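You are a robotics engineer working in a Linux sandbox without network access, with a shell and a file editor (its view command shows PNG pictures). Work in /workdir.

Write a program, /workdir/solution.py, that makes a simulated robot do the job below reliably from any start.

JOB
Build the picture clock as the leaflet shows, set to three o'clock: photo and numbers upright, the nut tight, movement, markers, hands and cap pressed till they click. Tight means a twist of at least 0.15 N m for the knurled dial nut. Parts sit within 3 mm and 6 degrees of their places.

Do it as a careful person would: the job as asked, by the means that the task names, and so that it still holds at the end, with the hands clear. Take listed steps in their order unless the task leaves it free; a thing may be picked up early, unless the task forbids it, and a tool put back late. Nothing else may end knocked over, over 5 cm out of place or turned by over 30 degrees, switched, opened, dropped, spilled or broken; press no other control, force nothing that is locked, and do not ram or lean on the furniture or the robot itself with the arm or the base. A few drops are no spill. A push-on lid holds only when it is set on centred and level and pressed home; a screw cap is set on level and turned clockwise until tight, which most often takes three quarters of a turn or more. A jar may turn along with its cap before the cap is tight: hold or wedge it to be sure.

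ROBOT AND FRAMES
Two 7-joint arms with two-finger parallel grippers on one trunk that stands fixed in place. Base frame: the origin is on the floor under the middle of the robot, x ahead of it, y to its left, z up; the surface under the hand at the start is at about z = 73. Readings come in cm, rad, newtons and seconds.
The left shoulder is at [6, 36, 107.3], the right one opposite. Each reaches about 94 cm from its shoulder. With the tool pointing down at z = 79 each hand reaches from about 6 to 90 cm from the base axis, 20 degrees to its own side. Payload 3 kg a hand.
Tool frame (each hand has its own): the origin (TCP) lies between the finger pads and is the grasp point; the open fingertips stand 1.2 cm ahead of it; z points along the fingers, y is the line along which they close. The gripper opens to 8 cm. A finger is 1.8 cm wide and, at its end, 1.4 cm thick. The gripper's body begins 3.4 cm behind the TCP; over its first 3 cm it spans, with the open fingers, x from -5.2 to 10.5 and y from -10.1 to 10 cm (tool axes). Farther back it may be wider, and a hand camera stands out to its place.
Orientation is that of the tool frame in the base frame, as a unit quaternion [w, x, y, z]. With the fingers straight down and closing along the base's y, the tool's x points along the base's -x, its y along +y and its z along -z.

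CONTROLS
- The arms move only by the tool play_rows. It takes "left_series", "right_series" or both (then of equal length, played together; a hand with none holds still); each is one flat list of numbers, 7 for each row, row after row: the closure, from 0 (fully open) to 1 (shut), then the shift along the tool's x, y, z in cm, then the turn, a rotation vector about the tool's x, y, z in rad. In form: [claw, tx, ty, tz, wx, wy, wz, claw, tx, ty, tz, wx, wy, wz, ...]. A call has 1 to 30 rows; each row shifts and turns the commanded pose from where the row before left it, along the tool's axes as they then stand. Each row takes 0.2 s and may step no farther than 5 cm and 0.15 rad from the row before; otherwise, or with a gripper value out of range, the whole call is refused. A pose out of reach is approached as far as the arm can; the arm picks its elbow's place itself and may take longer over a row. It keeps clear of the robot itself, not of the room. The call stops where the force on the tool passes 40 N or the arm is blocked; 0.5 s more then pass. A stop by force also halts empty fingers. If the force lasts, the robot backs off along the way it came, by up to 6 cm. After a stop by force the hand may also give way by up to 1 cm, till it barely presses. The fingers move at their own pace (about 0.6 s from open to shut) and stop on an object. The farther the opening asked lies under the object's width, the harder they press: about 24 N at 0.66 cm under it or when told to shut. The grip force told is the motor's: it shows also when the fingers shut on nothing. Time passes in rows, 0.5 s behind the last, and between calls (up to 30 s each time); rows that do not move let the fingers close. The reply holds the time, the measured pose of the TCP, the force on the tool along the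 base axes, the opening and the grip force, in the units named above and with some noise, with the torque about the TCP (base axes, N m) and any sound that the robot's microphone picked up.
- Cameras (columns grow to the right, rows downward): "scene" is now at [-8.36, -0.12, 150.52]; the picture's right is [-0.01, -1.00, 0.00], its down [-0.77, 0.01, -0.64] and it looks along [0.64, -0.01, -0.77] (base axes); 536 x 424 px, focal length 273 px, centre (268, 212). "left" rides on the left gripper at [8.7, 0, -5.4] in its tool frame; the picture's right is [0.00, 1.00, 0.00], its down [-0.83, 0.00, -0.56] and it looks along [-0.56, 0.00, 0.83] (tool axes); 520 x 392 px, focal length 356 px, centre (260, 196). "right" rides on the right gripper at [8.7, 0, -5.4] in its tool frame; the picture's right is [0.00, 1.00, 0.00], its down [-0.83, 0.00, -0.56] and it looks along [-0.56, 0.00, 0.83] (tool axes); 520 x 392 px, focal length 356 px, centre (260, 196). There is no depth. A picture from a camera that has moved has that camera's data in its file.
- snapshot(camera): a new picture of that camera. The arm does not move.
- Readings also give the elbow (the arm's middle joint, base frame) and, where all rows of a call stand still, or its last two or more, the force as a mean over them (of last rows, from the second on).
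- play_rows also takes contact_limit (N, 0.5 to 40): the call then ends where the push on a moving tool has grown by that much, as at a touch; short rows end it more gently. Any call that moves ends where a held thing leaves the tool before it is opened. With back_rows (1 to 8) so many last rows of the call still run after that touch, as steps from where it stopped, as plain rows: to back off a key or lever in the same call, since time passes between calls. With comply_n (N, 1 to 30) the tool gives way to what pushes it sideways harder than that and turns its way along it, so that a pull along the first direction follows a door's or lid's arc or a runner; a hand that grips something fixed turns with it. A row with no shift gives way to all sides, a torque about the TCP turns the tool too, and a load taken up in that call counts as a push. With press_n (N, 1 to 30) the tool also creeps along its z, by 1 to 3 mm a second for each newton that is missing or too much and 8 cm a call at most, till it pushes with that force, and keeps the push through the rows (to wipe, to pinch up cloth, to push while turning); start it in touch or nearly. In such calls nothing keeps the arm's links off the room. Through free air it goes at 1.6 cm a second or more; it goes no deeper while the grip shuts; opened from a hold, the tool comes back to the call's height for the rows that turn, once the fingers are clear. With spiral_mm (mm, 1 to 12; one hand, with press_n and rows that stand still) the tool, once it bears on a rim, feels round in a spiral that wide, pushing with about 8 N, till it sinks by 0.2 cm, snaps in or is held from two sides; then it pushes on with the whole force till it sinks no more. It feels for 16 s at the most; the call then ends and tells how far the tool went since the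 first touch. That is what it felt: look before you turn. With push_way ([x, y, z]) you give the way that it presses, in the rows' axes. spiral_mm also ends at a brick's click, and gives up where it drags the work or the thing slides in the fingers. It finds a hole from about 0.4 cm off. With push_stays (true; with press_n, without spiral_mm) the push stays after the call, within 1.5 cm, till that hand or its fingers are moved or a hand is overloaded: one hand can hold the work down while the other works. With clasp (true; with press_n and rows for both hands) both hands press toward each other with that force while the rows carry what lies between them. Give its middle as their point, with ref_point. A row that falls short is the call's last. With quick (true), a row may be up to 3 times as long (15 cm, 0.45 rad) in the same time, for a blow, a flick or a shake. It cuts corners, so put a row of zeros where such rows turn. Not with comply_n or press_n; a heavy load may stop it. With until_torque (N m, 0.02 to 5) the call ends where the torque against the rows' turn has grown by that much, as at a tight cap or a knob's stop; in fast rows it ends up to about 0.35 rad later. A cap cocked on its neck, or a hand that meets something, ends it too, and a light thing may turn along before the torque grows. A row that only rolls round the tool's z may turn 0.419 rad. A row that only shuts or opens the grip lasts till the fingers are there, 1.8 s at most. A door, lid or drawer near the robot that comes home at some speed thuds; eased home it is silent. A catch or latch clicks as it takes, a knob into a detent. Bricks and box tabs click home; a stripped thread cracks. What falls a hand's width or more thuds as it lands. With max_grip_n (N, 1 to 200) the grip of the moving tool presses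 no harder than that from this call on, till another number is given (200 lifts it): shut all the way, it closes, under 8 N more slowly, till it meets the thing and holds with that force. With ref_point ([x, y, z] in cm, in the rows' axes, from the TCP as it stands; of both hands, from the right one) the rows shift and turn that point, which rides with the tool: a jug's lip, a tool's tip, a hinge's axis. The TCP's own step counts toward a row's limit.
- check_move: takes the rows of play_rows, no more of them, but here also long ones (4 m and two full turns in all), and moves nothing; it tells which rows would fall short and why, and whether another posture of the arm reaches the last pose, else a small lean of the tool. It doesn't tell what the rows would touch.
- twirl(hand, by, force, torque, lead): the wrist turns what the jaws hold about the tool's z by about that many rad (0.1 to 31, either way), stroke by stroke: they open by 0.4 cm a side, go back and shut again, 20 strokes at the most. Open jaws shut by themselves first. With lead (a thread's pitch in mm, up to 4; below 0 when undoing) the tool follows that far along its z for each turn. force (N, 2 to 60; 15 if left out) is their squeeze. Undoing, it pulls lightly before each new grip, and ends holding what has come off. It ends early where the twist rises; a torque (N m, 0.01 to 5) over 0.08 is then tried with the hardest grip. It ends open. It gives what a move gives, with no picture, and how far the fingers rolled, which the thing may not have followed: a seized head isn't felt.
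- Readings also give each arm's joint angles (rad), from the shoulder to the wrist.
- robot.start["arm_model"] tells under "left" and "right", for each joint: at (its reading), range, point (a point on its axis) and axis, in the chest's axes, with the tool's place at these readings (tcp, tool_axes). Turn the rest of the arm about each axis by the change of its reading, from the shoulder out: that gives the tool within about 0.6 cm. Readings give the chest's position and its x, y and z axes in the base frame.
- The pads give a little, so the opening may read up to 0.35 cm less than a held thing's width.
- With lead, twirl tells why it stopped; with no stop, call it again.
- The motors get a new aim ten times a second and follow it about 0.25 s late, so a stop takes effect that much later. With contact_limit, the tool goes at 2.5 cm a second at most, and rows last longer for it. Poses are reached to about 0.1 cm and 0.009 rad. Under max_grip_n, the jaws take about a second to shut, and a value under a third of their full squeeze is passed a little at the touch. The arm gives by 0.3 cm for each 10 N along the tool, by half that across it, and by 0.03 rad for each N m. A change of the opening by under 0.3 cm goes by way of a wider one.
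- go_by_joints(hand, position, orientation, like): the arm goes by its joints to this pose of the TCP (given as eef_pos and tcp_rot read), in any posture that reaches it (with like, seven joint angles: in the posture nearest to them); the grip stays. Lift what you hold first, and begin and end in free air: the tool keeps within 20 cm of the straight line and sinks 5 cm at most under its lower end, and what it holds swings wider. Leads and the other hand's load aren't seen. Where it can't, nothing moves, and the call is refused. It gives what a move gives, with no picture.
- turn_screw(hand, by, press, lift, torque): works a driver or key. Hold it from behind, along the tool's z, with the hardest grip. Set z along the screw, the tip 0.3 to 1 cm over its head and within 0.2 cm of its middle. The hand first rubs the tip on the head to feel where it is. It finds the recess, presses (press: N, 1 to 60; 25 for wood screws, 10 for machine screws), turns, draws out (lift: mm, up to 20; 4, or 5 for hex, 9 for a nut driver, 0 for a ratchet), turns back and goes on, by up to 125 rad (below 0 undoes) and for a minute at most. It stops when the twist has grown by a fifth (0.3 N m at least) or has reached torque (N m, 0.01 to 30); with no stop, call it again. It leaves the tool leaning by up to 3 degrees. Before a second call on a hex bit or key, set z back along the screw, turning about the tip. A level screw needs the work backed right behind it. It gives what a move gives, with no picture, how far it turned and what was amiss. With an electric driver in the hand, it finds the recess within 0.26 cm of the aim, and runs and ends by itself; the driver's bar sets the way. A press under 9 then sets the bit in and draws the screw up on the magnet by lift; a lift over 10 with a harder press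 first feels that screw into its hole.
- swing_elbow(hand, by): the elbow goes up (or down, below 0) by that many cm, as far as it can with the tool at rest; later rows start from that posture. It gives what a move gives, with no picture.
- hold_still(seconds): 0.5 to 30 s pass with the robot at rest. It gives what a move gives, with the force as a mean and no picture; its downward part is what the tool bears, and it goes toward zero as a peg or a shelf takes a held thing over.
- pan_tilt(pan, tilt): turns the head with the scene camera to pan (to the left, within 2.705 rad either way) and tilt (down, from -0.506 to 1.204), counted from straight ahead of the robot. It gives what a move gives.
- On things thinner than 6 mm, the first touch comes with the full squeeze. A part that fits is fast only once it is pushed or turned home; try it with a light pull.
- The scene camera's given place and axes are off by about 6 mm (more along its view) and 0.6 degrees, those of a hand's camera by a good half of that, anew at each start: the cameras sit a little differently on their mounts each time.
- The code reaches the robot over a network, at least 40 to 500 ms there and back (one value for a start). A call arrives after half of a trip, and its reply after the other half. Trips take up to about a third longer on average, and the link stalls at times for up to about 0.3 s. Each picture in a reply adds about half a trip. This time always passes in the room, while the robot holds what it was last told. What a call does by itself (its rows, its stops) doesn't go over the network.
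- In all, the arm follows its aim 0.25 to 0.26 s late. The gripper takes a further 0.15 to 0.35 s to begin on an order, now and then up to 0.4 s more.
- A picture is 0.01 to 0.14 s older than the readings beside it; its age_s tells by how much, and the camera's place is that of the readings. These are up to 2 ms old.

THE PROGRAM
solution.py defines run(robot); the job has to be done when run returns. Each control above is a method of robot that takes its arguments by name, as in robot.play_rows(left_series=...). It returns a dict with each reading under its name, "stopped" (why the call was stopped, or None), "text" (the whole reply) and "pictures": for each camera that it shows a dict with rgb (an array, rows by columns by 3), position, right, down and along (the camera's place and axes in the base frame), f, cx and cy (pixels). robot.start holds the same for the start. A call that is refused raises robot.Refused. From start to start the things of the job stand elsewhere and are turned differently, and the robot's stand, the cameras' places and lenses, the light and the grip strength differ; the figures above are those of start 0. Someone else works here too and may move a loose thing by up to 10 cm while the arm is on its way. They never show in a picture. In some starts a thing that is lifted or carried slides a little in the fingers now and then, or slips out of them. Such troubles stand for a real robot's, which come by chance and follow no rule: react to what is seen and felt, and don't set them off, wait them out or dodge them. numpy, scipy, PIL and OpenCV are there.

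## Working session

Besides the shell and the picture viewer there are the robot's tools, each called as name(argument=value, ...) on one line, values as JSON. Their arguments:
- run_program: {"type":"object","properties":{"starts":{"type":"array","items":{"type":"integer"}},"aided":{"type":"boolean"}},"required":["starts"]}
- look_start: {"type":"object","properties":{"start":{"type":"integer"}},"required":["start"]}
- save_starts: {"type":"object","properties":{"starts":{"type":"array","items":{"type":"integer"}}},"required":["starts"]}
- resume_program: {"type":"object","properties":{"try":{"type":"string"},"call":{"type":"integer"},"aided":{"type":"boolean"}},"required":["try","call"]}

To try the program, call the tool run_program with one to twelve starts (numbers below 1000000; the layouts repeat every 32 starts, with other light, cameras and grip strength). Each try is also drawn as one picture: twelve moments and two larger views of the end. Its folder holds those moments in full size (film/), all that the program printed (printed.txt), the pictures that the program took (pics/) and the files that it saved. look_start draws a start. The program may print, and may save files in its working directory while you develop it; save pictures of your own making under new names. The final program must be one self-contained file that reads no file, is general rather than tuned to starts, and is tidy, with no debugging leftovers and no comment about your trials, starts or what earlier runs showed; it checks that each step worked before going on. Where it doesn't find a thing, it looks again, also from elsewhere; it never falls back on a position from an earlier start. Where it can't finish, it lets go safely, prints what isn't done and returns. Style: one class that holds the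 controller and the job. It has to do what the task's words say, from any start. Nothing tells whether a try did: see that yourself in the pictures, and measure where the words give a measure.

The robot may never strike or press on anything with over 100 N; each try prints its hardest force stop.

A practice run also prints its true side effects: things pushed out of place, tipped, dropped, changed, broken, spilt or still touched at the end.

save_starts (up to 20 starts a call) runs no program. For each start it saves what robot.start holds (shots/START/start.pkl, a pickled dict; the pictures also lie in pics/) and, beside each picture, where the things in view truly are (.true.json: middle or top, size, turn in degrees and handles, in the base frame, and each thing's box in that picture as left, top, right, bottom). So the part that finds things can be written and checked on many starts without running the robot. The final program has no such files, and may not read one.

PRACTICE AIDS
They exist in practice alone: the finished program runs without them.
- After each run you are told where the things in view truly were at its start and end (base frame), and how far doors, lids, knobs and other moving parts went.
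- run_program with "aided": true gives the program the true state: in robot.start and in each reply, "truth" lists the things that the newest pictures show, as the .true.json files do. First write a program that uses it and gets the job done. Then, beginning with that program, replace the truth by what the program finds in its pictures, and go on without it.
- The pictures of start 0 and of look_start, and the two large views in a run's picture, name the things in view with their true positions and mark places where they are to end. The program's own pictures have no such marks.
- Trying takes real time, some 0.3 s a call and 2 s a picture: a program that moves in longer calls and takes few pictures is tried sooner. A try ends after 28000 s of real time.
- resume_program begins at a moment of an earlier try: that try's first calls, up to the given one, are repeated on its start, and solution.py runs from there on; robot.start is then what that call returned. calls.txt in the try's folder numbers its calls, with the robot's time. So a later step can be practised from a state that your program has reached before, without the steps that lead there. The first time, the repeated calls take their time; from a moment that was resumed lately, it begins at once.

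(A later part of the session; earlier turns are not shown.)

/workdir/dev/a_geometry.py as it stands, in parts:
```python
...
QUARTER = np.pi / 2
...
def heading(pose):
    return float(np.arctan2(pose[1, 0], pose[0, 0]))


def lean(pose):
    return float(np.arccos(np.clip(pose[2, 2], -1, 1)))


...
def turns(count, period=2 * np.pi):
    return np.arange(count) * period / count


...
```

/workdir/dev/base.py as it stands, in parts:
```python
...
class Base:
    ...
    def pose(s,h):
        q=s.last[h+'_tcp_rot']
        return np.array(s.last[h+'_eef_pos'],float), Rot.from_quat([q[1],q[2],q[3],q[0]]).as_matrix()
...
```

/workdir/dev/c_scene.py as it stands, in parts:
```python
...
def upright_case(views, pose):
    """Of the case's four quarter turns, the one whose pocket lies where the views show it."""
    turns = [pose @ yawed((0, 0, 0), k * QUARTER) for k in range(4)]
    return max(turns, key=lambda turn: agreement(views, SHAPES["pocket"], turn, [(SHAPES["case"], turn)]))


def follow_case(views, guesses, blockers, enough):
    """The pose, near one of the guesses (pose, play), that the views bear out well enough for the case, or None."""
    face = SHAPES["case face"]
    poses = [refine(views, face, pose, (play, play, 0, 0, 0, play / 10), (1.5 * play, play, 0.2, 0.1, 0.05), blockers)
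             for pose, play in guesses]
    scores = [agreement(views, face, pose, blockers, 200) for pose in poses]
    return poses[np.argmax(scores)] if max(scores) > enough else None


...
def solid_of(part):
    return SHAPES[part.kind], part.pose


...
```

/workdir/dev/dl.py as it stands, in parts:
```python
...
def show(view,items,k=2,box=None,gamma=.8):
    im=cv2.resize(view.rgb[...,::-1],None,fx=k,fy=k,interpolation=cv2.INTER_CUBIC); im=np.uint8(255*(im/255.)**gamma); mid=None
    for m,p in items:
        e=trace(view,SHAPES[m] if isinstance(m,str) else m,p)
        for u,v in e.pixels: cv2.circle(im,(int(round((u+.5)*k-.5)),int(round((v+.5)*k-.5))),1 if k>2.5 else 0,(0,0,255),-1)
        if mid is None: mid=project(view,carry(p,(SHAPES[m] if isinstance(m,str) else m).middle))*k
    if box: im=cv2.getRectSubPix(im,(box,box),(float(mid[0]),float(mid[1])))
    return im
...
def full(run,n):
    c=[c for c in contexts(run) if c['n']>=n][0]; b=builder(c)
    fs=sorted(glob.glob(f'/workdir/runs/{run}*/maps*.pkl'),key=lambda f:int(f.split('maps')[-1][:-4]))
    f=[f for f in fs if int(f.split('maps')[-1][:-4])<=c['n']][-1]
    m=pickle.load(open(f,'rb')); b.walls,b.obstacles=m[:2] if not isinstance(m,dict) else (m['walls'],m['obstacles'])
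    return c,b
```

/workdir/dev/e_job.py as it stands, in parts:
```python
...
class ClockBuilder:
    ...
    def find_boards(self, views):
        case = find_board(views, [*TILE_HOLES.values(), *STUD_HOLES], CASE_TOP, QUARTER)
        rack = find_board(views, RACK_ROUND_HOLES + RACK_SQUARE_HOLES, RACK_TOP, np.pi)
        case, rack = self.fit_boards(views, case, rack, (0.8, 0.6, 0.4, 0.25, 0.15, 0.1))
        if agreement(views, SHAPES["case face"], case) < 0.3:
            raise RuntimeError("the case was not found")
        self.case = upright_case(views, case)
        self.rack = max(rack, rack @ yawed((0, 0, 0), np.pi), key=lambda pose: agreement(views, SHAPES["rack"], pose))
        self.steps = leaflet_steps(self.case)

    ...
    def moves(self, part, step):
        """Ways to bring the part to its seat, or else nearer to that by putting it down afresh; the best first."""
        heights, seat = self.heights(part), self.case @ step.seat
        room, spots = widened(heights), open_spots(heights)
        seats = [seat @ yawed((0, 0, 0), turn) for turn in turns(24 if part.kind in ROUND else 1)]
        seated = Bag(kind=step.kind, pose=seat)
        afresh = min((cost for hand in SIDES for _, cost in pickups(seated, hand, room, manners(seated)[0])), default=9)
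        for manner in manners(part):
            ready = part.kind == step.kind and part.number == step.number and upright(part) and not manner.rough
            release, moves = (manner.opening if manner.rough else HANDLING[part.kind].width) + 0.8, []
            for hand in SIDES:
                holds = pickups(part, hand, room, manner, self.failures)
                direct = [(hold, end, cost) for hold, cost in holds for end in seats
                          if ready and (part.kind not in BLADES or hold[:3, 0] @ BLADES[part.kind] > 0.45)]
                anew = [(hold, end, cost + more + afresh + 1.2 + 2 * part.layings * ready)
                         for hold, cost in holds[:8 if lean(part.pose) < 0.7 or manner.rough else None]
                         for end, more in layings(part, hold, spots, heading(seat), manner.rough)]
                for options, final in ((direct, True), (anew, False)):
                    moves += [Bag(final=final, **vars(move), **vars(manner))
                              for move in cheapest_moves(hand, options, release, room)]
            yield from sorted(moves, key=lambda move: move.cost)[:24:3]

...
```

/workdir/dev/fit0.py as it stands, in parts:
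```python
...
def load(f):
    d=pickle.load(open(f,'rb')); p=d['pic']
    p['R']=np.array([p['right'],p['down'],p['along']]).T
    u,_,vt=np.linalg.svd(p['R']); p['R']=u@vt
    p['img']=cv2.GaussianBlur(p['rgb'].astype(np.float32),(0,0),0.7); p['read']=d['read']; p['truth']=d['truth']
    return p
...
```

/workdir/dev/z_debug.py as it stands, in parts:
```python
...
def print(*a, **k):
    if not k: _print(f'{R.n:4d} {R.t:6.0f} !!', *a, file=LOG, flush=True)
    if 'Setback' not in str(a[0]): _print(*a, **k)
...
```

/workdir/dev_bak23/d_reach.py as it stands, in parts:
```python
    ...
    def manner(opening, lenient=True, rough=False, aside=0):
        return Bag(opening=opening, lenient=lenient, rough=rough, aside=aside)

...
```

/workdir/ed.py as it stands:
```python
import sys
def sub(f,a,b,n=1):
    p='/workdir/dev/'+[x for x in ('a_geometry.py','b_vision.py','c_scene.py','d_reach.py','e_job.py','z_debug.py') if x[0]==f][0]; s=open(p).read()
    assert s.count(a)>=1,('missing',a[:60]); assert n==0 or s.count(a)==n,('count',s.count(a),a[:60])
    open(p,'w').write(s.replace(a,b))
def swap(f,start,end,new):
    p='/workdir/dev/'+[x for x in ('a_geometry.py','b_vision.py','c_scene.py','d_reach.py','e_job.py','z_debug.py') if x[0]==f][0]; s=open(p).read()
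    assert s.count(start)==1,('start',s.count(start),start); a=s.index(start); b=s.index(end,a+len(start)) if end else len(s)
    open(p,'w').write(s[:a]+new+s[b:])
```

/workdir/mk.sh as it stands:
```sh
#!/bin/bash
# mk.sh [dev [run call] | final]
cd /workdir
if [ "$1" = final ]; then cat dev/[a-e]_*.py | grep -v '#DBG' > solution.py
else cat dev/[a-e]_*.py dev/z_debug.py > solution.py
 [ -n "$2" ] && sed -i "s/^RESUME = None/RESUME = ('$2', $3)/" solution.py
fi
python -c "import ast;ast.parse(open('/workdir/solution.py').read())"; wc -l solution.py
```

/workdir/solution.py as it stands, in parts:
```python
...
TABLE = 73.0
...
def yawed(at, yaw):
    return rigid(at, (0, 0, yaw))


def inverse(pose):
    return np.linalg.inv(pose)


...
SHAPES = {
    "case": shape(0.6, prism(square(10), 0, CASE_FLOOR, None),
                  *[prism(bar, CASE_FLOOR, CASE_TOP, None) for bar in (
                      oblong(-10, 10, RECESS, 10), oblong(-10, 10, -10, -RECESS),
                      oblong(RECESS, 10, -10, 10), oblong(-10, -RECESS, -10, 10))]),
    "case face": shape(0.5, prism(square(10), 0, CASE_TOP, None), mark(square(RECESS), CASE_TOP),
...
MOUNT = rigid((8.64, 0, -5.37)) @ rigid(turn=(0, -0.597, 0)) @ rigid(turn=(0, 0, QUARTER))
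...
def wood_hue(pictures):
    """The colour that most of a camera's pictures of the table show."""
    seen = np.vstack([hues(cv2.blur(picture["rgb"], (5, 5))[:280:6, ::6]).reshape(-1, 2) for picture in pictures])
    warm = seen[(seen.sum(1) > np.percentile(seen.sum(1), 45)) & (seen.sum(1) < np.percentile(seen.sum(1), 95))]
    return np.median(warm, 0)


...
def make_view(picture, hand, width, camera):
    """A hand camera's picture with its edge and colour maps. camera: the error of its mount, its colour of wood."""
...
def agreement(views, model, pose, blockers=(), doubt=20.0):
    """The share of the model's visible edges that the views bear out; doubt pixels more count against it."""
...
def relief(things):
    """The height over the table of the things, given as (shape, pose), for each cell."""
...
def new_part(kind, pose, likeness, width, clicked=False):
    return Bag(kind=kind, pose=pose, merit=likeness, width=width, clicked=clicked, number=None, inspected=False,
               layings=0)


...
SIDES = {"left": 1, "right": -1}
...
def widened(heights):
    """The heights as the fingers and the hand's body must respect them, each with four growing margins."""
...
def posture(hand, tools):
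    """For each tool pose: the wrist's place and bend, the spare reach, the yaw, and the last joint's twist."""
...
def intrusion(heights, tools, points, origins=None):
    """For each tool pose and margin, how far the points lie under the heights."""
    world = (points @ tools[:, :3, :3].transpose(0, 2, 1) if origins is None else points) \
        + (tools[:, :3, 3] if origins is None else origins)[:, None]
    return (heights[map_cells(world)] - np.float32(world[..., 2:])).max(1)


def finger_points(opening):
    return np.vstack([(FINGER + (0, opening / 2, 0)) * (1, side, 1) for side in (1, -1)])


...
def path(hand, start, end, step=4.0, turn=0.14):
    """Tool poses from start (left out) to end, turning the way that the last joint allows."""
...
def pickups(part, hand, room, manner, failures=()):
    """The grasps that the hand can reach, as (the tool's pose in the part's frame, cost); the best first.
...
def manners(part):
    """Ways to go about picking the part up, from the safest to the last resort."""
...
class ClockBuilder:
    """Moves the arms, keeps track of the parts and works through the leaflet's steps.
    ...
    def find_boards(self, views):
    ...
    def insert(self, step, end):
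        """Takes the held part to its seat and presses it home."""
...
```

View /workdir/v/ends047.png

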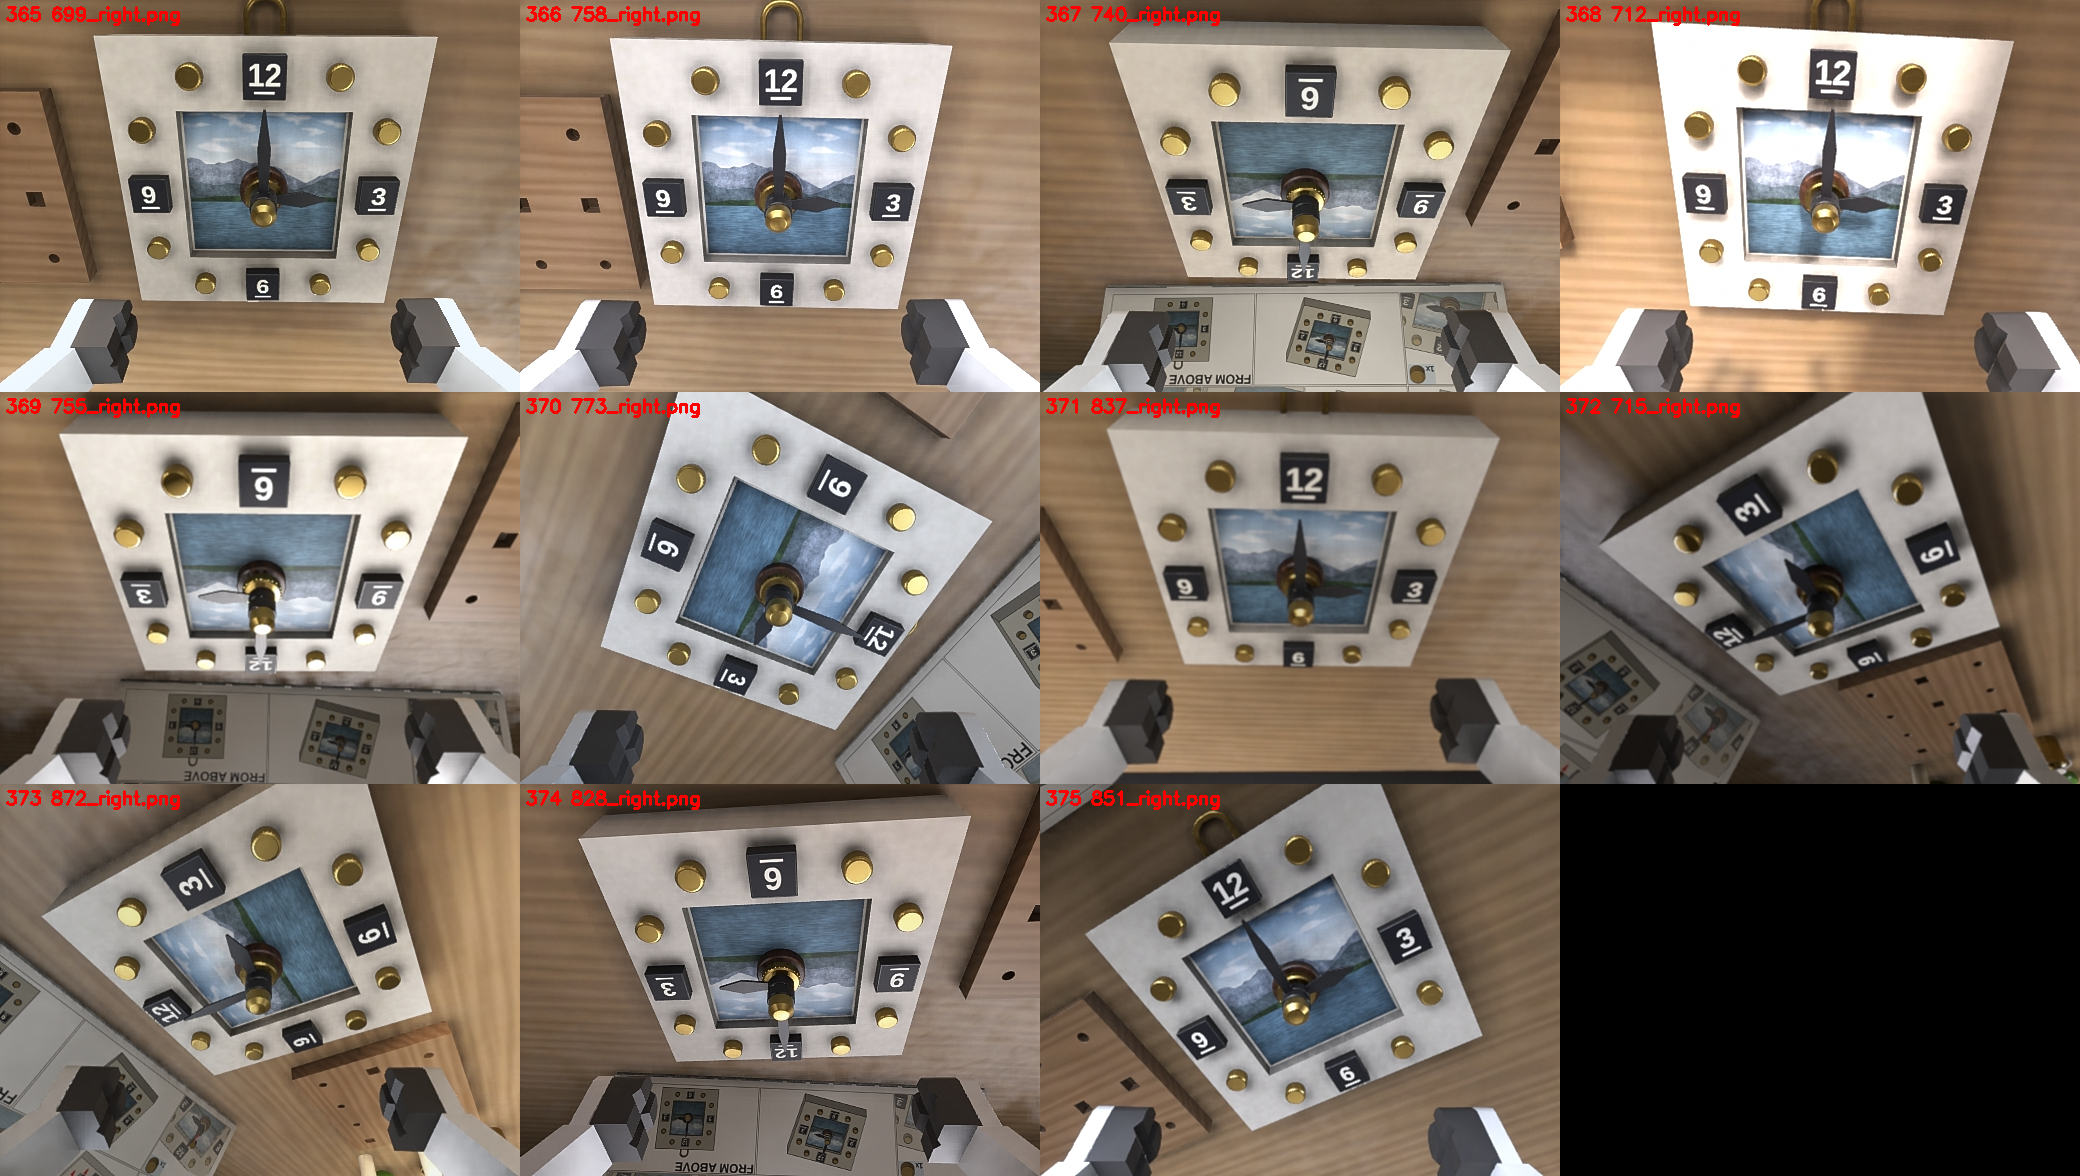

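```bash
cd /workdir; cat runs/047_start367/printed.txt; ls runs/047_start367/pics/*.png | wc -l; cat > /tmp/sh.py <<'E'
import sys,glob,cv2,numpy as np
d=sys.argv[1]; a,b,st=map(int,sys.argv[2:5]); ims=[]
ps=sorted(glob.glob(f'/workdir/runs/{d}/pics/*.png'))[a:b:st]
for p in ps:
    im=cv2.resize(cv2.imread(p),(208,157)); cv2.putText(im,p.split('/')[-1][:5],(3,14),0,0.5,(0,0,255),2); ims.append(im)
while len(ims)%10: ims.append(np.zeros_like(ims[0]))
cv2.imwrite('/workdir/v/b.png',np.vstack([np.hstack(ims[k:k+10]) for k in range(0,len(ims),10)]))
E
python /tmp/sh.py 047_start367 38 200 2
```

```text
Setback: the fingers did not get the part
Setback: the fingers did not get the part
Setback: the fingers did not get the part
The clock is built and set to three o'clock.
151
```

View /workdir/v/b.png

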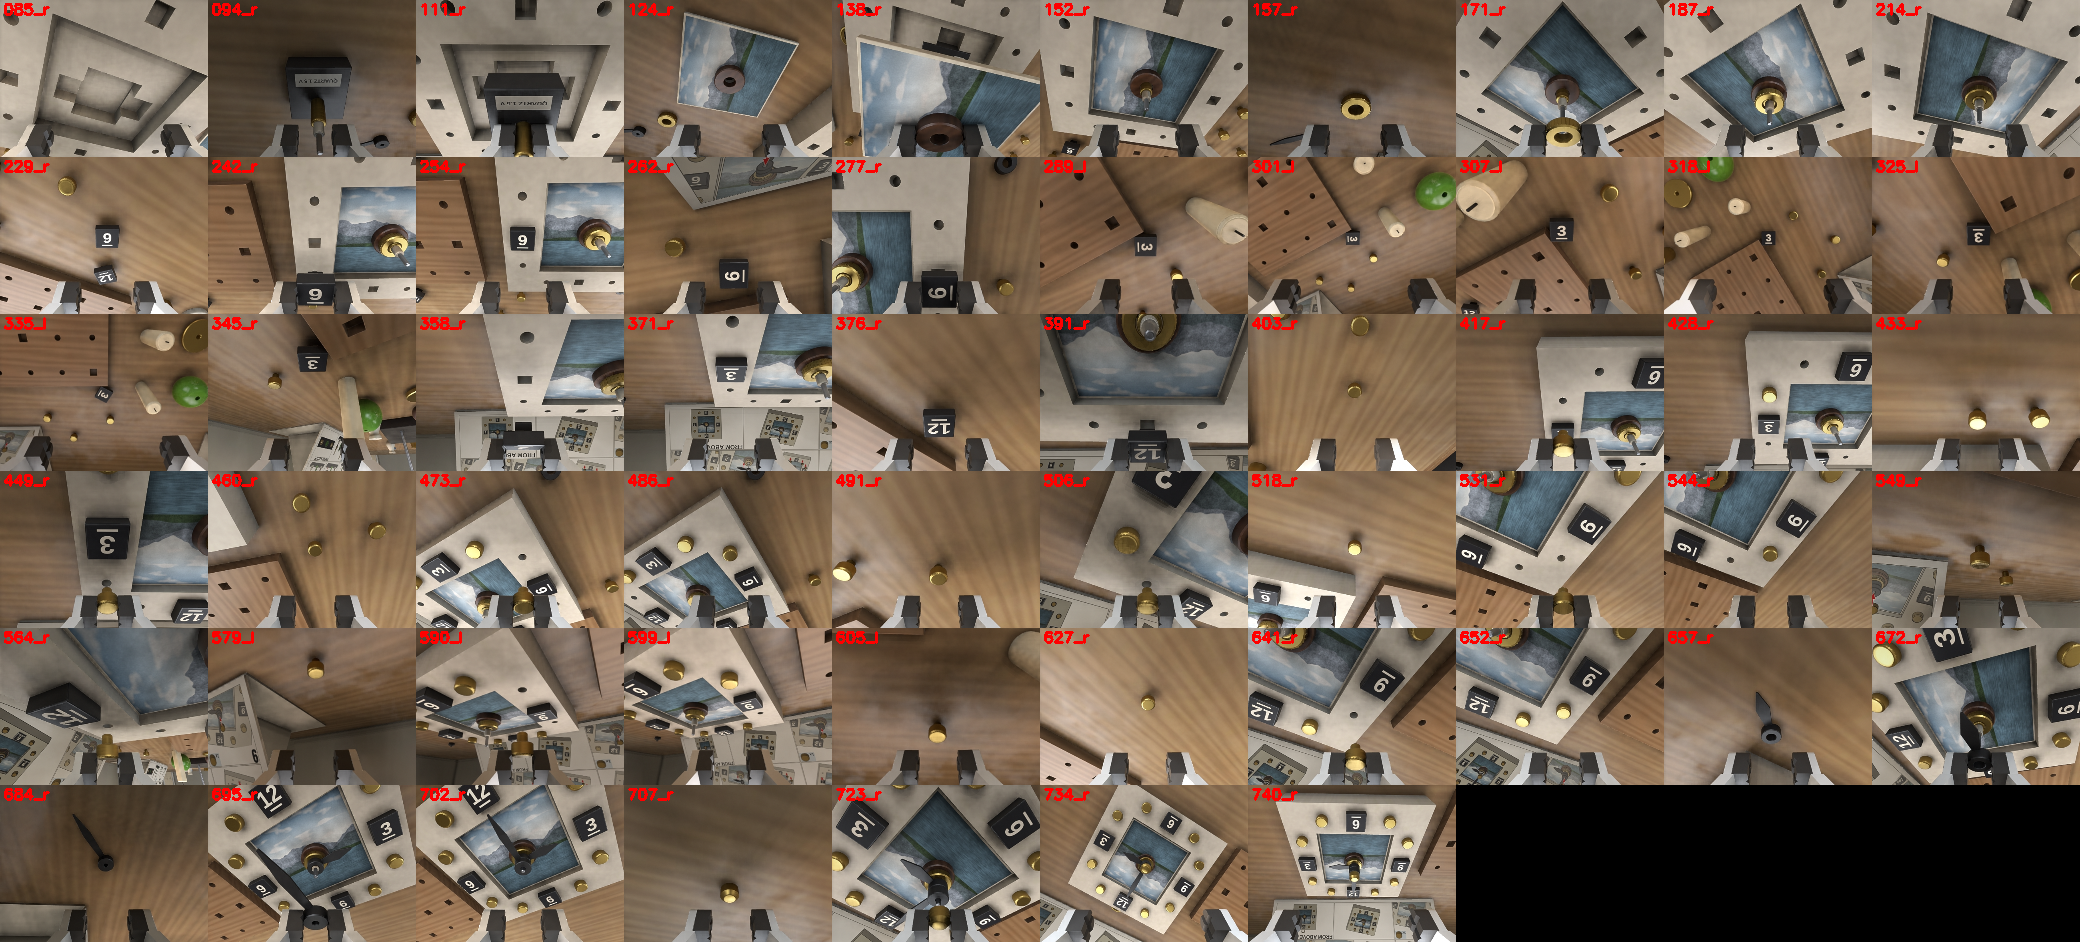

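```bash
cd /workdir; ls runs/047_start367/pics/*.png | sed -n 66,84p | xargs -n1 basename | tr '\n' ' '; echo; sed -n 244,306p runs/047_start367/calls.txt | tr '\n' ';'; echo; for f in $(ls runs/047_start367/pics/*.json | grep -v true | sed -n 66,84p); do echo $(basename $f) $(python -c "
import json,sys;j=json.load(open('$f'));print({k:(v if not isinstance(v,list) else [round(x,2) for x in v]) for k,v in j.items() if k in ('position','right','along')})"); done; cat > /tmp/sh2.py <<'E'
import sys,glob,cv2,numpy as np
d=sys.argv[1]; a,b,st=map(int,sys.argv[2:5]); ims=[]
ps=sorted(glob.glob(f'/workdir/runs/{d}/pics/*.png'))[a:b:st]
for p in ps:
    im=cv2.resize(cv2.imread(p),(416,314)); cv2.putText(im,p.split('/')[-1][:5],(3,14),0,0.5,(0,0,255),2); ims.append(im)
while len(ims)%4: ims.append(np.zeros_like(ims[0]))
cv2.imwrite('/workdir/v/b.png',np.vstack([np.hstack(ims[k:k+4]) for k in range(0,len(ims),4)]))
E
python /tmp/sh2.py 047_start367 68 84 1
```

```text
273_right.png 277_right.png 283_right.png 289_left.png 291_left.png 301_left.png 304_left.png 307_left.png 309_left.png 318_left.png 321_left.png 325_left.png 327_left.png 335_left.png 338_left.png 345_right.png 347_right.png 358_right.png 362_right.png 
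244 539.9 s play_rows;245 542.3 s play_rows;246 543.6 s play_rows;247 545.6 s play_rows;248 545.8 s snapshot;249 549.9 s play_rows;250 552.4 s go_by_joints;251 554.8 s go_by_joints;252 555.1 s check_move;253 557.7 s play_rows;254 557.9 s snapshot;255 560.8 s play_rows;256 561.0 s snapshot;257 562.6 s play_rows;258 563.8 s play_rows;259 564.9 s play_rows;260 567.7 s play_rows;261 568.6 s play_rows;262 570.8 s play_rows;263 571.1 s check_move;264 573.0 s play_rows;265 573.3 s snapshot;266 573.7 s check_move;267 577.5 s play_rows;268 577.7 s snapshot;269 578.7 s check_move;270 580.7 s play_rows;271 581.0 s snapshot;272 583.8 s play_rows;273 584.1 s snapshot;274 585.7 s play_rows;275 586.8 s play_rows;276 588.0 s play_rows;277 590.6 s play_rows;278 591.6 s play_rows;279 593.7 s play_rows;280 594.0 s check_move;281 596.0 s play_rows;282 596.2 s snapshot;283 596.6 s check_move;284 601.4 s play_rows;285 601.6 s snapshot;286 602.9 s check_move;287 606.1 s play_rows;288 606.3 s snapshot;289 609.2 s play_rows;290 609.4 s snapshot;291 611.0 s play_rows;292 612.2 s play_rows;293 614.7 s play_rows;294 615.7 s play_rows;295 617.8 s play_rows;296 618.1 s check_move;297 621.3 s play_rows;298 621.5 s snapshot;299 621.9 s check_move;300 626.3 s play_rows;301 626.5 s snapshot;302 631.5 s play_rows;303 633.8 s go_by_joints;304 636.3 s go_by_joints;305 636.5 s check_move;306 639.9 s play_rows;
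273_right.json {'position': [60.46, -28.54, 90.91], 'right': [-1.0, 0.02, 0.0], 'along': [0.0, 0.24, -0.97]}
277_right.json {'position': [60.51, -28.44, 87.85], 'right': [-1.0, 0.0, -0.01], 'along': [0.01, 0.26, -0.97]}
283_right.json {'position': [60.42, -28.53, 92.21], 'right': [-1.0, 0.01, -0.01], 'along': [0.02, 0.26, -0.96]}
289_left.json {'position': [69.3, 16.23, 89.53], 'right': [0.5, 0.87, -0.0], 'along': [0.34, -0.2, -0.92]}
291_left.json {'position': [69.23, 16.39, 85.06], 'right': [0.51, 0.86, -0.0], 'along': [0.33, -0.2, -0.92]}
301_left.json {'position': [65.82, 18.26, 98.03], 'right': [0.5, 0.86, 0.0], 'along': [0.37, -0.22, -0.9]}
304_left.json {'position': [81.75, 22.62, 98.32], 'right': [0.87, -0.5, -0.0], 'along': [-0.22, -0.37, -0.9]}
307_left.json {'position': [80.02, 19.67, 87.76], 'right': [0.87, -0.5, -0.0], 'along': [-0.28, -0.49, -0.83]}
309_left.json {'position': [80.02, 19.72, 83.2], 'right': [0.87, -0.49, -0.0], 'along': [-0.28, -0.49, -0.83]}
318_left.json {'position': [78.61, 17.15, 100.27], 'right': [0.86, -0.5, 0.0], 'along': [-0.1, -0.17, -0.98]}
321_left.json {'position': [64.33, 12.52, 98.11], 'right': [0.0, 1.0, -0.0], 'along': [0.43, -0.0, -0.9]}
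325_left.json {'position': [71.64, 4.82, 87.72], 'right': [-0.87, 0.5, -0.01], 'along': [0.28, 0.48, -0.83]}
327_left.json {'position': [71.37, 4.83, 83.28], 'right': [-0.86, 0.5, 0.0], 'along': [0.28, 0.49, -0.83]}
335_left.json {'position': [64.26, 12.54, 98.23], 'right': [0.0, 1.0, 0.0], 'along': [0.43, 0.0, -0.9]}
338_left.json {'position': [81.76, 22.71, 98.19], 'right': [0.87, -0.5, -0.01], 'along': [-0.22, -0.37, -0.9]}
345_right.json {'position': [70.62, 3.74, 83.16], 'right': [-0.86, 0.51, 0.0], 'along': [0.45, 0.76, -0.46]}
347_right.json {'position': [70.8, 3.6, 78.63], 'right': [-0.86, 0.5, 0.0], 'along': [0.45, 0.77, -0.45]}
358_right.json {'position': [58.21, -30.1, 83.26], 'right': [0.01, 1.0, 0.01], 'along': [0.89, -0.01, -0.46]}
362_right.json {'position': [58.01, -29.83, 80.32], 'right': [0.02, 1.0, -0.0], 'along': [0.88, -0.02, -0.47]}
```

View /workdir/v/b.png

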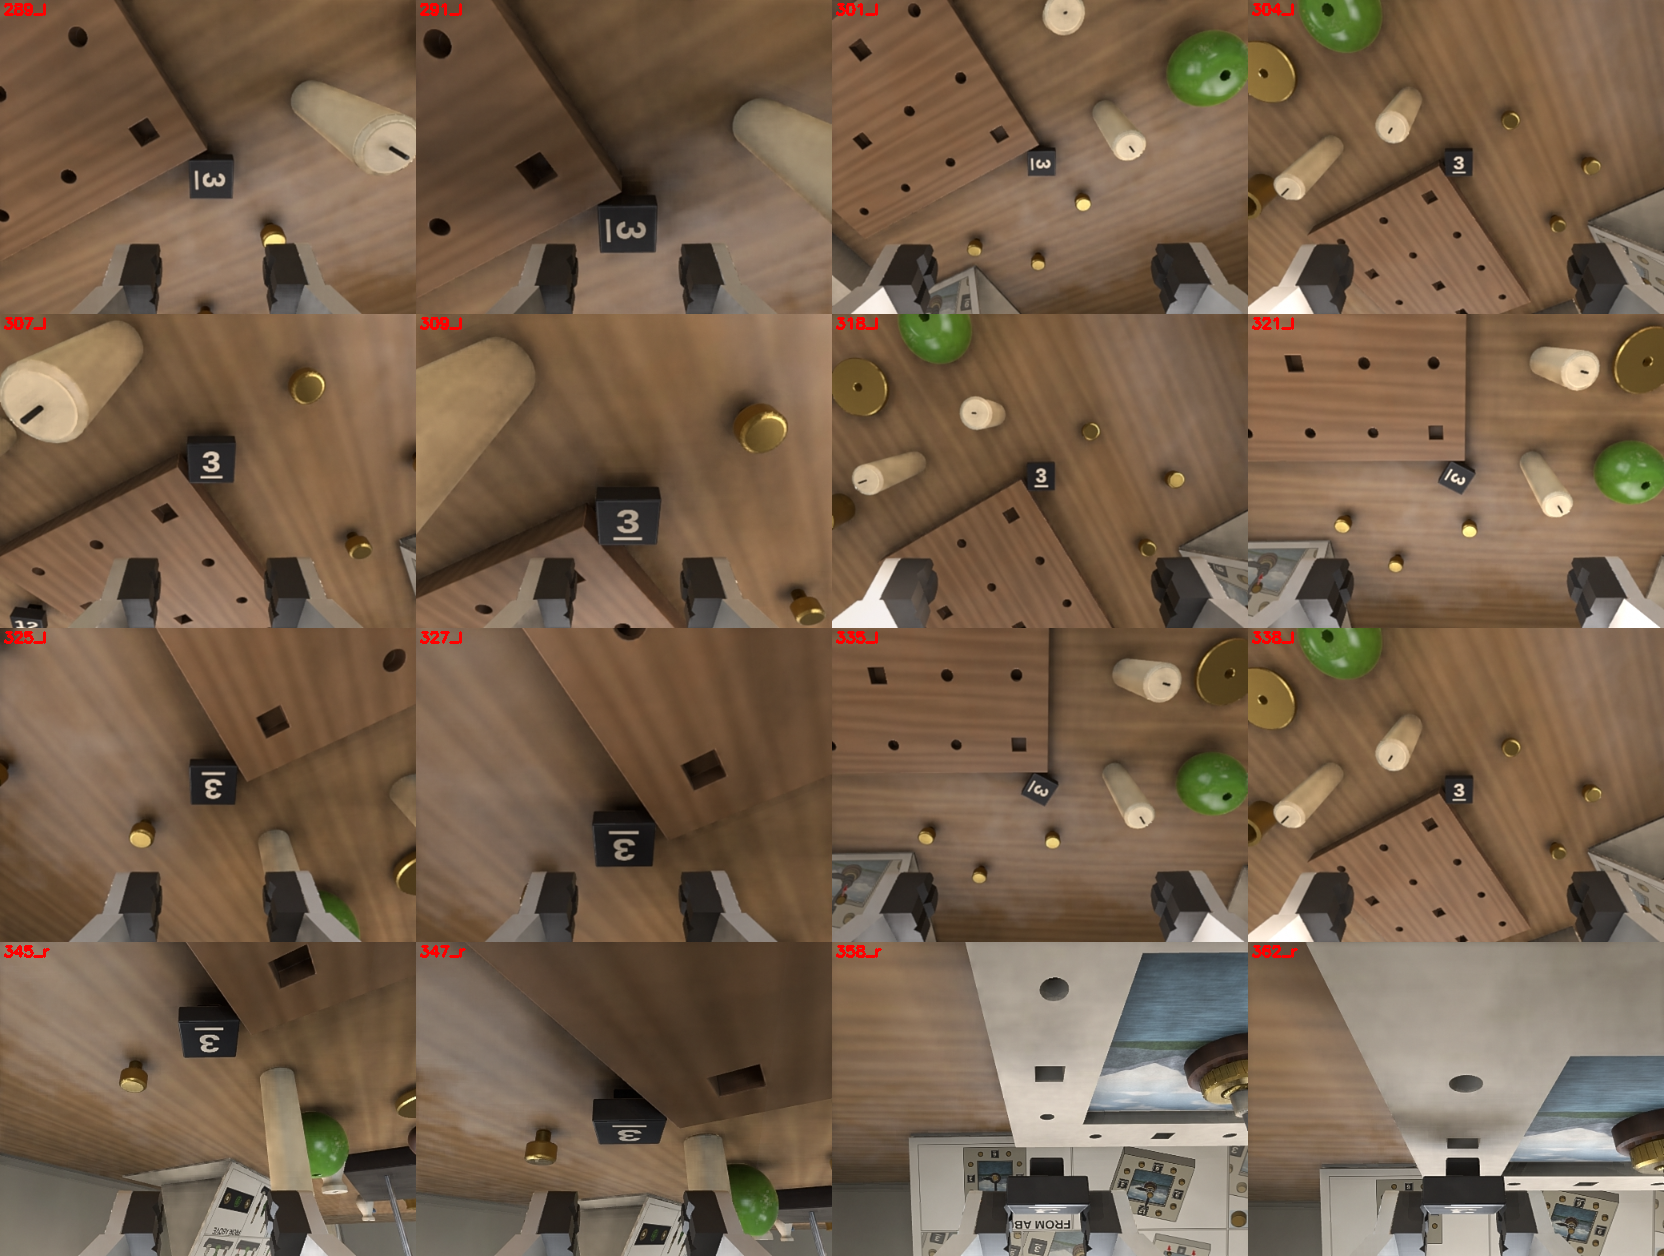

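```bash
cd /workdir; cp solution.py v/final_047.py; cat > /tmp/t1.py <<'E'
import sys; sys.path.insert(0,'/workdir')
from solution import *
rack=yawed((66,2.5,TABLE),-np.pi/2); case=yawed((68.2,-22.4,TABLE),-np.pi/2)
things=[(SHAPES['rack'],rack),(SHAPES['case'],case)]+[(SHAPES['candle'],yawed((x,19.5,TABLE),0)) for x in (66,75)]+[(SHAPES['stud'],yawed((81.9,13.7,TABLE),0))]
room=widened(relief(things)); part=new_part('tile',yawed((75.9,12.4,TABLE),np.radians(-30)),.8,1.2)
for m in manners(part)[:3]:
  for hand in SIDES:
    for hold,cost in pickups(part,hand,room,m)[:9]:
        t=part.pose@hold
        print(m.opening,hand,'yaw',round(np.degrees(posture(hand,t[None]).yaw[0])),'tilt',round(np.degrees(np.arccos(-t[2,2]))),t[:3,3].round(2),round(cost,2),'closed intrusion',intrusion(room.fingers,t[None],finger_points(2.6))[0].round(2))
E
timeout 100 python /tmp/t1.py; rm -rf __pycache__
```

```text
(no output)
```

```bash
cd /workdir; grep -l rack shots/*/pics/*.true.json | head -2; cat > /tmp/t1.py <<'E'
import sys; sys.path.insert(0,'/workdir')
from solution import *
for dx in (0,-.1,-.2):
  print('rack dx',dx)
  rack=yawed((66+dx,2.5,TABLE),-np.pi/2); case=yawed((68.2,-22.4,TABLE),-np.pi/2)
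  things=[(SHAPES['rack'],rack),(SHAPES['case'],case)]+[(SHAPES['candle'],yawed((x,19.5,TABLE),0)) for x in (66,75)]+[(SHAPES['stud'],yawed((81.9,13.7,TABLE),0))]
  room=widened(relief(things)); part=new_part('tile',yawed((75.9,12.4,TABLE),np.radians(-30)),.8,1.2)
  for m in manners(part)[:7]:
    for hand in SIDES:
      for hold,cost in pickups(part,hand,room,m)[:4]:
        t=part.pose@hold
        print(m.opening,m.rough,m.aside,hand,'yaw',round(np.degrees(posture(hand,t[None]).yaw[0])),'tilt',round(np.degrees(np.arccos(-t[2,2]))),t[:3,3].round(2),round(cost,2),'closed intrusion',intrusion(room.fingers,t[None],finger_points(2.6))[0].round(2))
E
timeout 200 python /tmp/t1.py; rm -rf __pycache__; ls runs | grep -E "start(15|47|79|111|143|175|207|303|335)$"
```

```text
shots/14/pics/000_left.true.json
shots/14/pics/000_right.true.json
rack dx 0
4.0 True 0 left yaw -142 tilt 11 [76.22 12.64 75.43] 5.12 closed intrusion [-1.   -1.   -0.64  0.6 ]
4.0 True 0 left yaw -135 tilt 0 [76.32 12.82 75.28] 5.2 closed intrusion [0.6 0.6 0.6 0.6]
4.0 True 0 left yaw 37 tilt 11 [76.22 12.64 75.43] 5.34 closed intrusion [-1.   -1.   -0.64  0.6 ]
4.0 True 0 left yaw -135 tilt 11 [76.04 12.54 75.43] 5.65 closed intrusion [0.6 0.6 0.6 0.6]
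4.0 True 0 right yaw 23 tilt 29 [75.9  12.4  75.56] 7.33 closed intrusion [-1.   -1.   -0.51  0.04]
4.0 True 0 right yaw 202 tilt 29 [75.9  12.4  75.56] 7.74 closed intrusion [-1.   -1.   -0.51  0.04]
4.0 True 0 right yaw 23 tilt 20 [75.53 12.25 75.52] 7.74 closed intrusion [0.01 0.01 0.6  0.6 ]
4.0 True 0 right yaw 202 tilt 20 [75.53 12.25 75.52] 8.15 closed intrusion [0.01 0.01 0.6  0.6 ]
3.6 True 0 left yaw -135 tilt 11 [76.18 12.68 75.43] 5.71 closed intrusion [0.6 0.6 0.6 0.6]
3.6 True 0 left yaw 45 tilt 11 [76.18 12.68 75.43] 6.04 closed intrusion [0.6 0.6 0.6 0.6]
3.6 True 0 left yaw -15 tilt 11 [76.48 12.24 75.43] 7.26 closed intrusion [-1.   -1.    0.24  0.24]
3.6 True 0 left yaw -195 tilt 11 [76.48 12.24 75.43] 7.74 closed intrusion [-1.   -1.    0.24  0.24]
4.5 True 1 left yaw -15 tilt 11 [76.59 12.67 74.5 ] 4.66 closed intrusion [-0.07 -0.07 -0.07  1.17]
rack dx -0.1
4.0 True 0 left yaw -142 tilt 11 [76.22 12.64 75.43] 5.12 closed intrusion [-1.   -1.   -0.64  0.6 ]
4.0 True 0 left yaw -135 tilt 0 [76.32 12.82 75.28] 5.2 closed intrusion [0.6 0.6 0.6 0.6]
4.0 True 0 left yaw 37 tilt 11 [76.22 12.64 75.43] 5.34 closed intrusion [-1.   -1.   -0.64  0.6 ]
4.0 True 0 left yaw -135 tilt 11 [76.04 12.54 75.43] 5.65 closed intrusion [0.6 0.6 0.6 0.6]
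4.0 True 0 right yaw 23 tilt 29 [75.9  12.4  75.56] 7.33 closed intrusion [-1.   -1.   -0.51  0.04]
4.0 True 0 right yaw 202 tilt 29 [75.9  12.4  75.56] 7.74 closed intrusion [-1.   -1.   -0.51  0.04]
4.0 True 0 right yaw 23 tilt 20 [75.53 12.25 75.52] 7.74 closed intrusion [0.01 0.01 0.6  0.6 ]
4.0 True 0 right yaw 202 tilt 20 [75.53 12.25 75.52] 8.15 closed intrusion [0.01 0.01 0.6  0.6 ]
3.6 True 0 left yaw -135 tilt 11 [76.18 12.68 75.43] 5.71 closed intrusion [0.6 0.6 0.6 0.6]
3.6 True 0 left yaw 45 tilt 11 [76.18 12.68 75.43] 6.04 closed intrusion [0.6 0.6 0.6 0.6]
3.6 True 0 left yaw -15 tilt 11 [76.48 12.24 75.43] 7.26 closed intrusion [-1.   -1.    0.24  0.24]
3.6 True 0 left yaw -195 tilt 11 [76.48 12.24 75.43] 7.74 closed intrusion [-1.   -1.    0.24  0.24]
4.5 True 1 left yaw -15 tilt 11 [76.59 12.67 74.5 ] 4.66 closed intrusion [-0.07 -0.07 -0.07  1.17]
rack dx -0.2
4.0 True 0 left yaw -202 tilt 0 [76.45 12.17 75.28] 3.68 closed intrusion [-1.  -1.  -1.   0.6]
4.0 True 0 left yaw -135 tilt 11 [76.18 12.68 75.43] 4.86 closed intrusion [-1.  -1.   0.6  0.6]
4.0 True 0 left yaw -142 tilt 11 [76.22 12.64 75.43] 5.12 closed intrusion [-1.  -1.  -1.   0.6]
4.0 True 0 left yaw 45 tilt 11 [76.18 12.68 75.43] 5.19 closed intrusion [-1.  -1.   0.6  0.6]
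4.0 True 0 right yaw 23 tilt 29 [75.9  12.4  75.56] 6.98 closed intrusion [-1.   -1.   -1.   -0.51]
4.0 True 0 right yaw 202 tilt 29 [75.9  12.4  75.56] 7.39 closed intrusion [-1.   -1.   -1.   -0.51]
4.0 True 0 right yaw 23 tilt 20 [75.53 12.25 75.52] 7.74 closed intrusion [-0.59 -0.59  0.01  0.6 ]
4.0 True 0 right yaw 202 tilt 20 [75.53 12.25 75.52] 8.15 closed intrusion [-0.59 -0.59  0.01  0.6 ]
3.6 True 0 left yaw -202 tilt 0 [76.45 12.17 75.28] 3.68 closed intrusion [-1.  -1.  -1.   0.6]
3.6 True 0 left yaw -135 tilt 11 [76.18 12.68 75.43] 4.86 closed intrusion [-1.  -1.   0.6  0.6]
3.6 True 0 left yaw 45 tilt 11 [76.18 12.68 75.43] 5.19 closed intrusion [-1.  -1.   0.6  0.6]
3.6 True 0 left yaw -135 tilt 0 [76.32 12.82 75.28] 5.2 closed intrusion [-1.  -1.   0.6  0.6]
3.6 True 0 right yaw 45 tilt 29 [76.04 12.54 75.56] 8.4 closed intrusion [-0.51 -0.51  0.04  0.6 ]
3.6 True 0 right yaw 225 tilt 37 [75.9  12.4  75.58] 8.89 closed intrusion [-0.41 -0.41  0.1   0.6 ]
3.6 True 0 right yaw 225 tilt 29 [76.04 12.54 75.56] 9.07 closed intrusion [-0.51 -0.51  0.04  0.6 ]
3.6 True 0 right yaw 225 tilt 46 [75.76 12.26 75.56] 9.11 closed intrusion [-0.28 -0.28  0.16  0.6 ]
3.2 True 0 left yaw -202 tilt 0 [76.45 12.17 75.28] 3.68 closed intrusion [-1.  -1.  -1.   0.6]
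4.5 True 1 left yaw -15 tilt 11 [76.59 12.67 74.5 ] 3.81 closed intrusion [-0.07 -0.07 -0.07  1.17]
020_start47
029_start143
038_start207
040_start303
041_start303
044_start335
```

```bash
cd /workdir; cat > /tmp/t2.py <<'E'
exec(open('/workdir/dev/dl.py').read())
c,b=full('044_start335',150)
print(b.rack[:3,3],np.degrees(heading(b.rack)),[(p.pose[:2,3].round(2)) for p in b.loose if p.kind=='candle'])
for tx,ty in ((75.9,12.4),(76.0,12.5),(76.1,12.6)):
  print('tile',tx,ty)
  things=[(SHAPES['rack'],b.rack)]+[solid_of(p) for p in b.loose if p.kind=='candle']+[(SHAPES['stud'],yawed((81.9,13.7,TABLE),0))]
  room=widened(relief(things)); part=new_part('tile',yawed((tx,ty,TABLE),np.radians(-30)),.8,1.2)
  for m in manners(part)[:3]:
    for hand in SIDES:
      for hold,cost in pickups(part,hand,room,m)[:6]:
        t=part.pose@hold
        print(m.opening,m.rough,m.aside,hand,'yaw',round(np.degrees(posture(hand,t[None]).yaw[0])),'tilt',round(np.degrees(np.arccos(-t[2,2]))),t[:3,3].round(2),round(cost,2),'closed intrusion',intrusion(room.fingers,t[None],finger_points(2.6))[0].round(2))
E
timeout 200 python /tmp/t2.py
```

```text
[65.961  2.493 73.   ] -89.9652057504712 [array([65.99, 19.53]), array([74.95, 19.51])]
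tile 75.9 12.4
tile 76.0 12.5
tile 76.1 12.6
```

```bash
cd /workdir; cat runs/047_start367/pics/289_left.json; echo; ls runs/047_start367/pics/*.png | head -42 | xargs -n1 basename | tr '\n' ' '; cat > dev/q90.py <<'E'
import sys,glob,json; sys.path.insert(0,'/workdir'); sys.dont_write_bytecode=True
from solution import *
def pic(p):
    j=json.load(open(p[:-4]+'.json')); j['rgb']=cv2.imread(p)[...,::-1].copy()
    P=np.eye(4); P[:3,:3]=np.array([j['right'],j['down'],j['along']]).T; P[:3,3]=j['position']
    j['tool']=P@inverse(MOUNT); return j
def scan_views(d,b):
    ps=[p for p in sorted(glob.glob(d+'/pics/*.png')) if 'scene' not in p and not p.split('/')[-1].startswith('000')][:28]
    pictures={h:[pic(p) for p in ps if h in p.split('/')[-1]] for h in SIDES}
    for h in SIDES: b.cameras[h].wood=wood_hue(pictures[h])
    return [make_view(p,h,8,b.cameras[h]) for h in SIDES for p in pictures[h]]
def one(d):
    b=ClockBuilder(Bag(start={})); views=scan_views(d,b)
    b.find_boards(views)
    return d.split('/')[-1],b.rack[:2,3].round(2),round(np.degrees(heading(b.rack)),1),round(agreement(views,SHAPES['rack'],b.rack),2),round(agreement(views,SHAPES['case face'],b.case),2)
if __name__=='__main__':
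    from multiprocessing import Pool
    cv2.setNumThreads(1)
    ds=[d for a in sys.argv[1:] for d in sorted(glob.glob(f'/workdir/runs/{a}*'))]
    with Pool(4) as pool:
        for r in pool.imap(one,ds): print(*r,flush=True)
E
nproc; time timeout 400 python dev/q90.py 047
```

```text
{"position": [69.3, 16.23, 89.53], "right": [0.4992, 0.8665, -0.0021], "down": [0.798, -0.4588, 0.3908], "along": [0.3376, -0.1968, -0.9205], "f": 356.2, "cx": 260.0, "cy": 196.0, "age_s": 0.024}
000_left.png 000_right.png 000_scene.png 002_left.png 003_right.png 006_left.png 007_right.png 009_left.png 010_right.png 013_left.png 014_right.png 016_left.png 017_right.png 020_left.png 021_right.png 023_left.png 024_right.png 027_left.png 028_right.png 030_left.png 031_right.png 033_left.png 034_right.png 037_left.png 038_right.png 041_left.png 042_right.png 044_left.png 045_right.png 047_left.png 048_right.png 056_left.png 059_left.png 063_left.png 066_left.png 074_right.png 078_right.png 081_right.png 085_right.png 091_right.png 094_right.png 107_right.png 2
047_start365 [66.07  7.51] -90.0 0.76 0.88
047_start366 [61.   12.54] -89.9 0.75 0.83
047_start367 [65.95 -2.88] -90.0 0.37 0.86
047_start368 [60.99  7.51] -90.1 0.76 0.77
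047_start369 [60.99 22.55] -90.0 0.75 0.78
047_start370 [61.08  2.45] -89.9 0.76 0.88
047_start371 [61.05 22.49] -89.9 0.66 0.75
047_start372 [66.06 12.52] -90.0 0.73 0.71
047_start373 [71.05 12.45] -89.9 0.73 0.85
047_start374 [58.08 21.67] -87.1 0.7 0.84
047_start375 [61.03 12.46] -90.0 0.74 0.78
real	0m10.577s
user	0m19.755s
sys	0m0.721s
```

```bash
cd /workdir; timeout 280 python dev/q90.py 040 042 043 044 045 046 > /tmp/before.txt 2>&1; sort -k6 -n /tmp/before.txt | awk '{print $(NF-1), $0}' | sort -n | head -6; wc -l /tmp/before.txt
python - <<'E'
from ed import *
sub('e','''        self.case = upright_case(views, case)
        self.rack = max(rack, rack @ yawed((0, 0, 0), np.pi), key=lambda pose: agreement(views, SHAPES["rack"], pose))
''','''        self.case, self.rack = upright_case(views, case), outlined_rack(views, rack)
''')
sub('c','''def follow_case(''','''def outlined_rack(views, pose):
    """Of the rack's poses that share this one's grid of holes, the one whose outline the views show."""
    poses = [pose @ yawed((5.4 * column, 5.6 * row, 0), turn)
             for column, row, turn in product(range(-2, 3), range(-1, 2), turns(2))]
    return max(poses, key=lambda other: agreement(views, SHAPES["rack"], other))


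def follow_case(''')
sub('c','''    turns = [pose @ yawed((0, 0, 0), k * QUARTER) for k in range(4)]
    return max(turns, key=lambda turn: agreement(views, SHAPES["pocket"], turn, [(SHAPES["case"], turn)]))
''','''    poses = [pose @ yawed((0, 0, 0), turn) for turn in turns(4)]
    return max(poses, key=lambda other: agreement(views, SHAPES["pocket"], other, [(SHAPES["case"], other)]))
''')
sub('e','''                         for hold, cost in holds[:8 if lean(part.pose) < 0.7 or manner.rough else None]
                         for end, more in layings''','''                        for hold, cost in holds[:8 if lean(part.pose) < 0.7 or manner.rough else None]
                        for end, more in layings''')
E
./mk.sh final; timeout 280 python dev/q90.py 040 042 043 044 045 046 047 > /tmp/after.txt 2>&1; diff /tmp/before.txt /tmp/after.txt
```

```text
29 /tmp/before.txt
2124 solution.py
awk: cmd. line:1: (FILENAME=- FNR=1) fatal: attempt to access field -1
```

```bash
cd /workdir; tail -22 /tmp/after.txt; for r in 040 042 043 044 045 046 047; do echo $r $(ls runs/${r}_*/pics/*.png 2>/dev/null | wc -l); done; df -h /workdir | tail -1
```

```text
    b=ClockBuilder(Bag(start={})); views=scan_views(d,b)
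                                         ~~~~~~~~~~^^^^^
  File "/workdir/dev/q90.py", line 10, in scan_views
    for h in SIDES: b.cameras[h].wood=wood_hue(pictures[h])
                                      ~~~~~~~~^^^^^^^^^^^^^
  File "/workdir/solution.py", line 285, in wood_hue
    seen = np.vstack([hues(cv2.blur(picture["rgb"], (5, 5))[:280:6, ::6]).reshape(-1, 2) for picture in pictures])
    return _nx.concatenate(arrs, 0, dtype=dtype, casting=casting)
           ~~~~~~~~~~~~~~~^^^^^^^^^^^^^^^^^^^^^^^^^^^^^^^^^^^^^^^
ValueError: need at least one array to concatenate
"""

The above exception was the direct cause of the following exception:

Traceback (most recent call last):
  File "/workdir/dev/q90.py", line 21, in <module>
    for r in pool.imap(one,ds): print(*r,flush=True)
             ~~~~~~~~~^^^^^^^^
ValueError: need at least one array to concatenate
040 0
042 1756
043 1801
044 1736
045 1733
046 1759
047 1675
/dev/vda        252G  5.7G   76G   7% /
```

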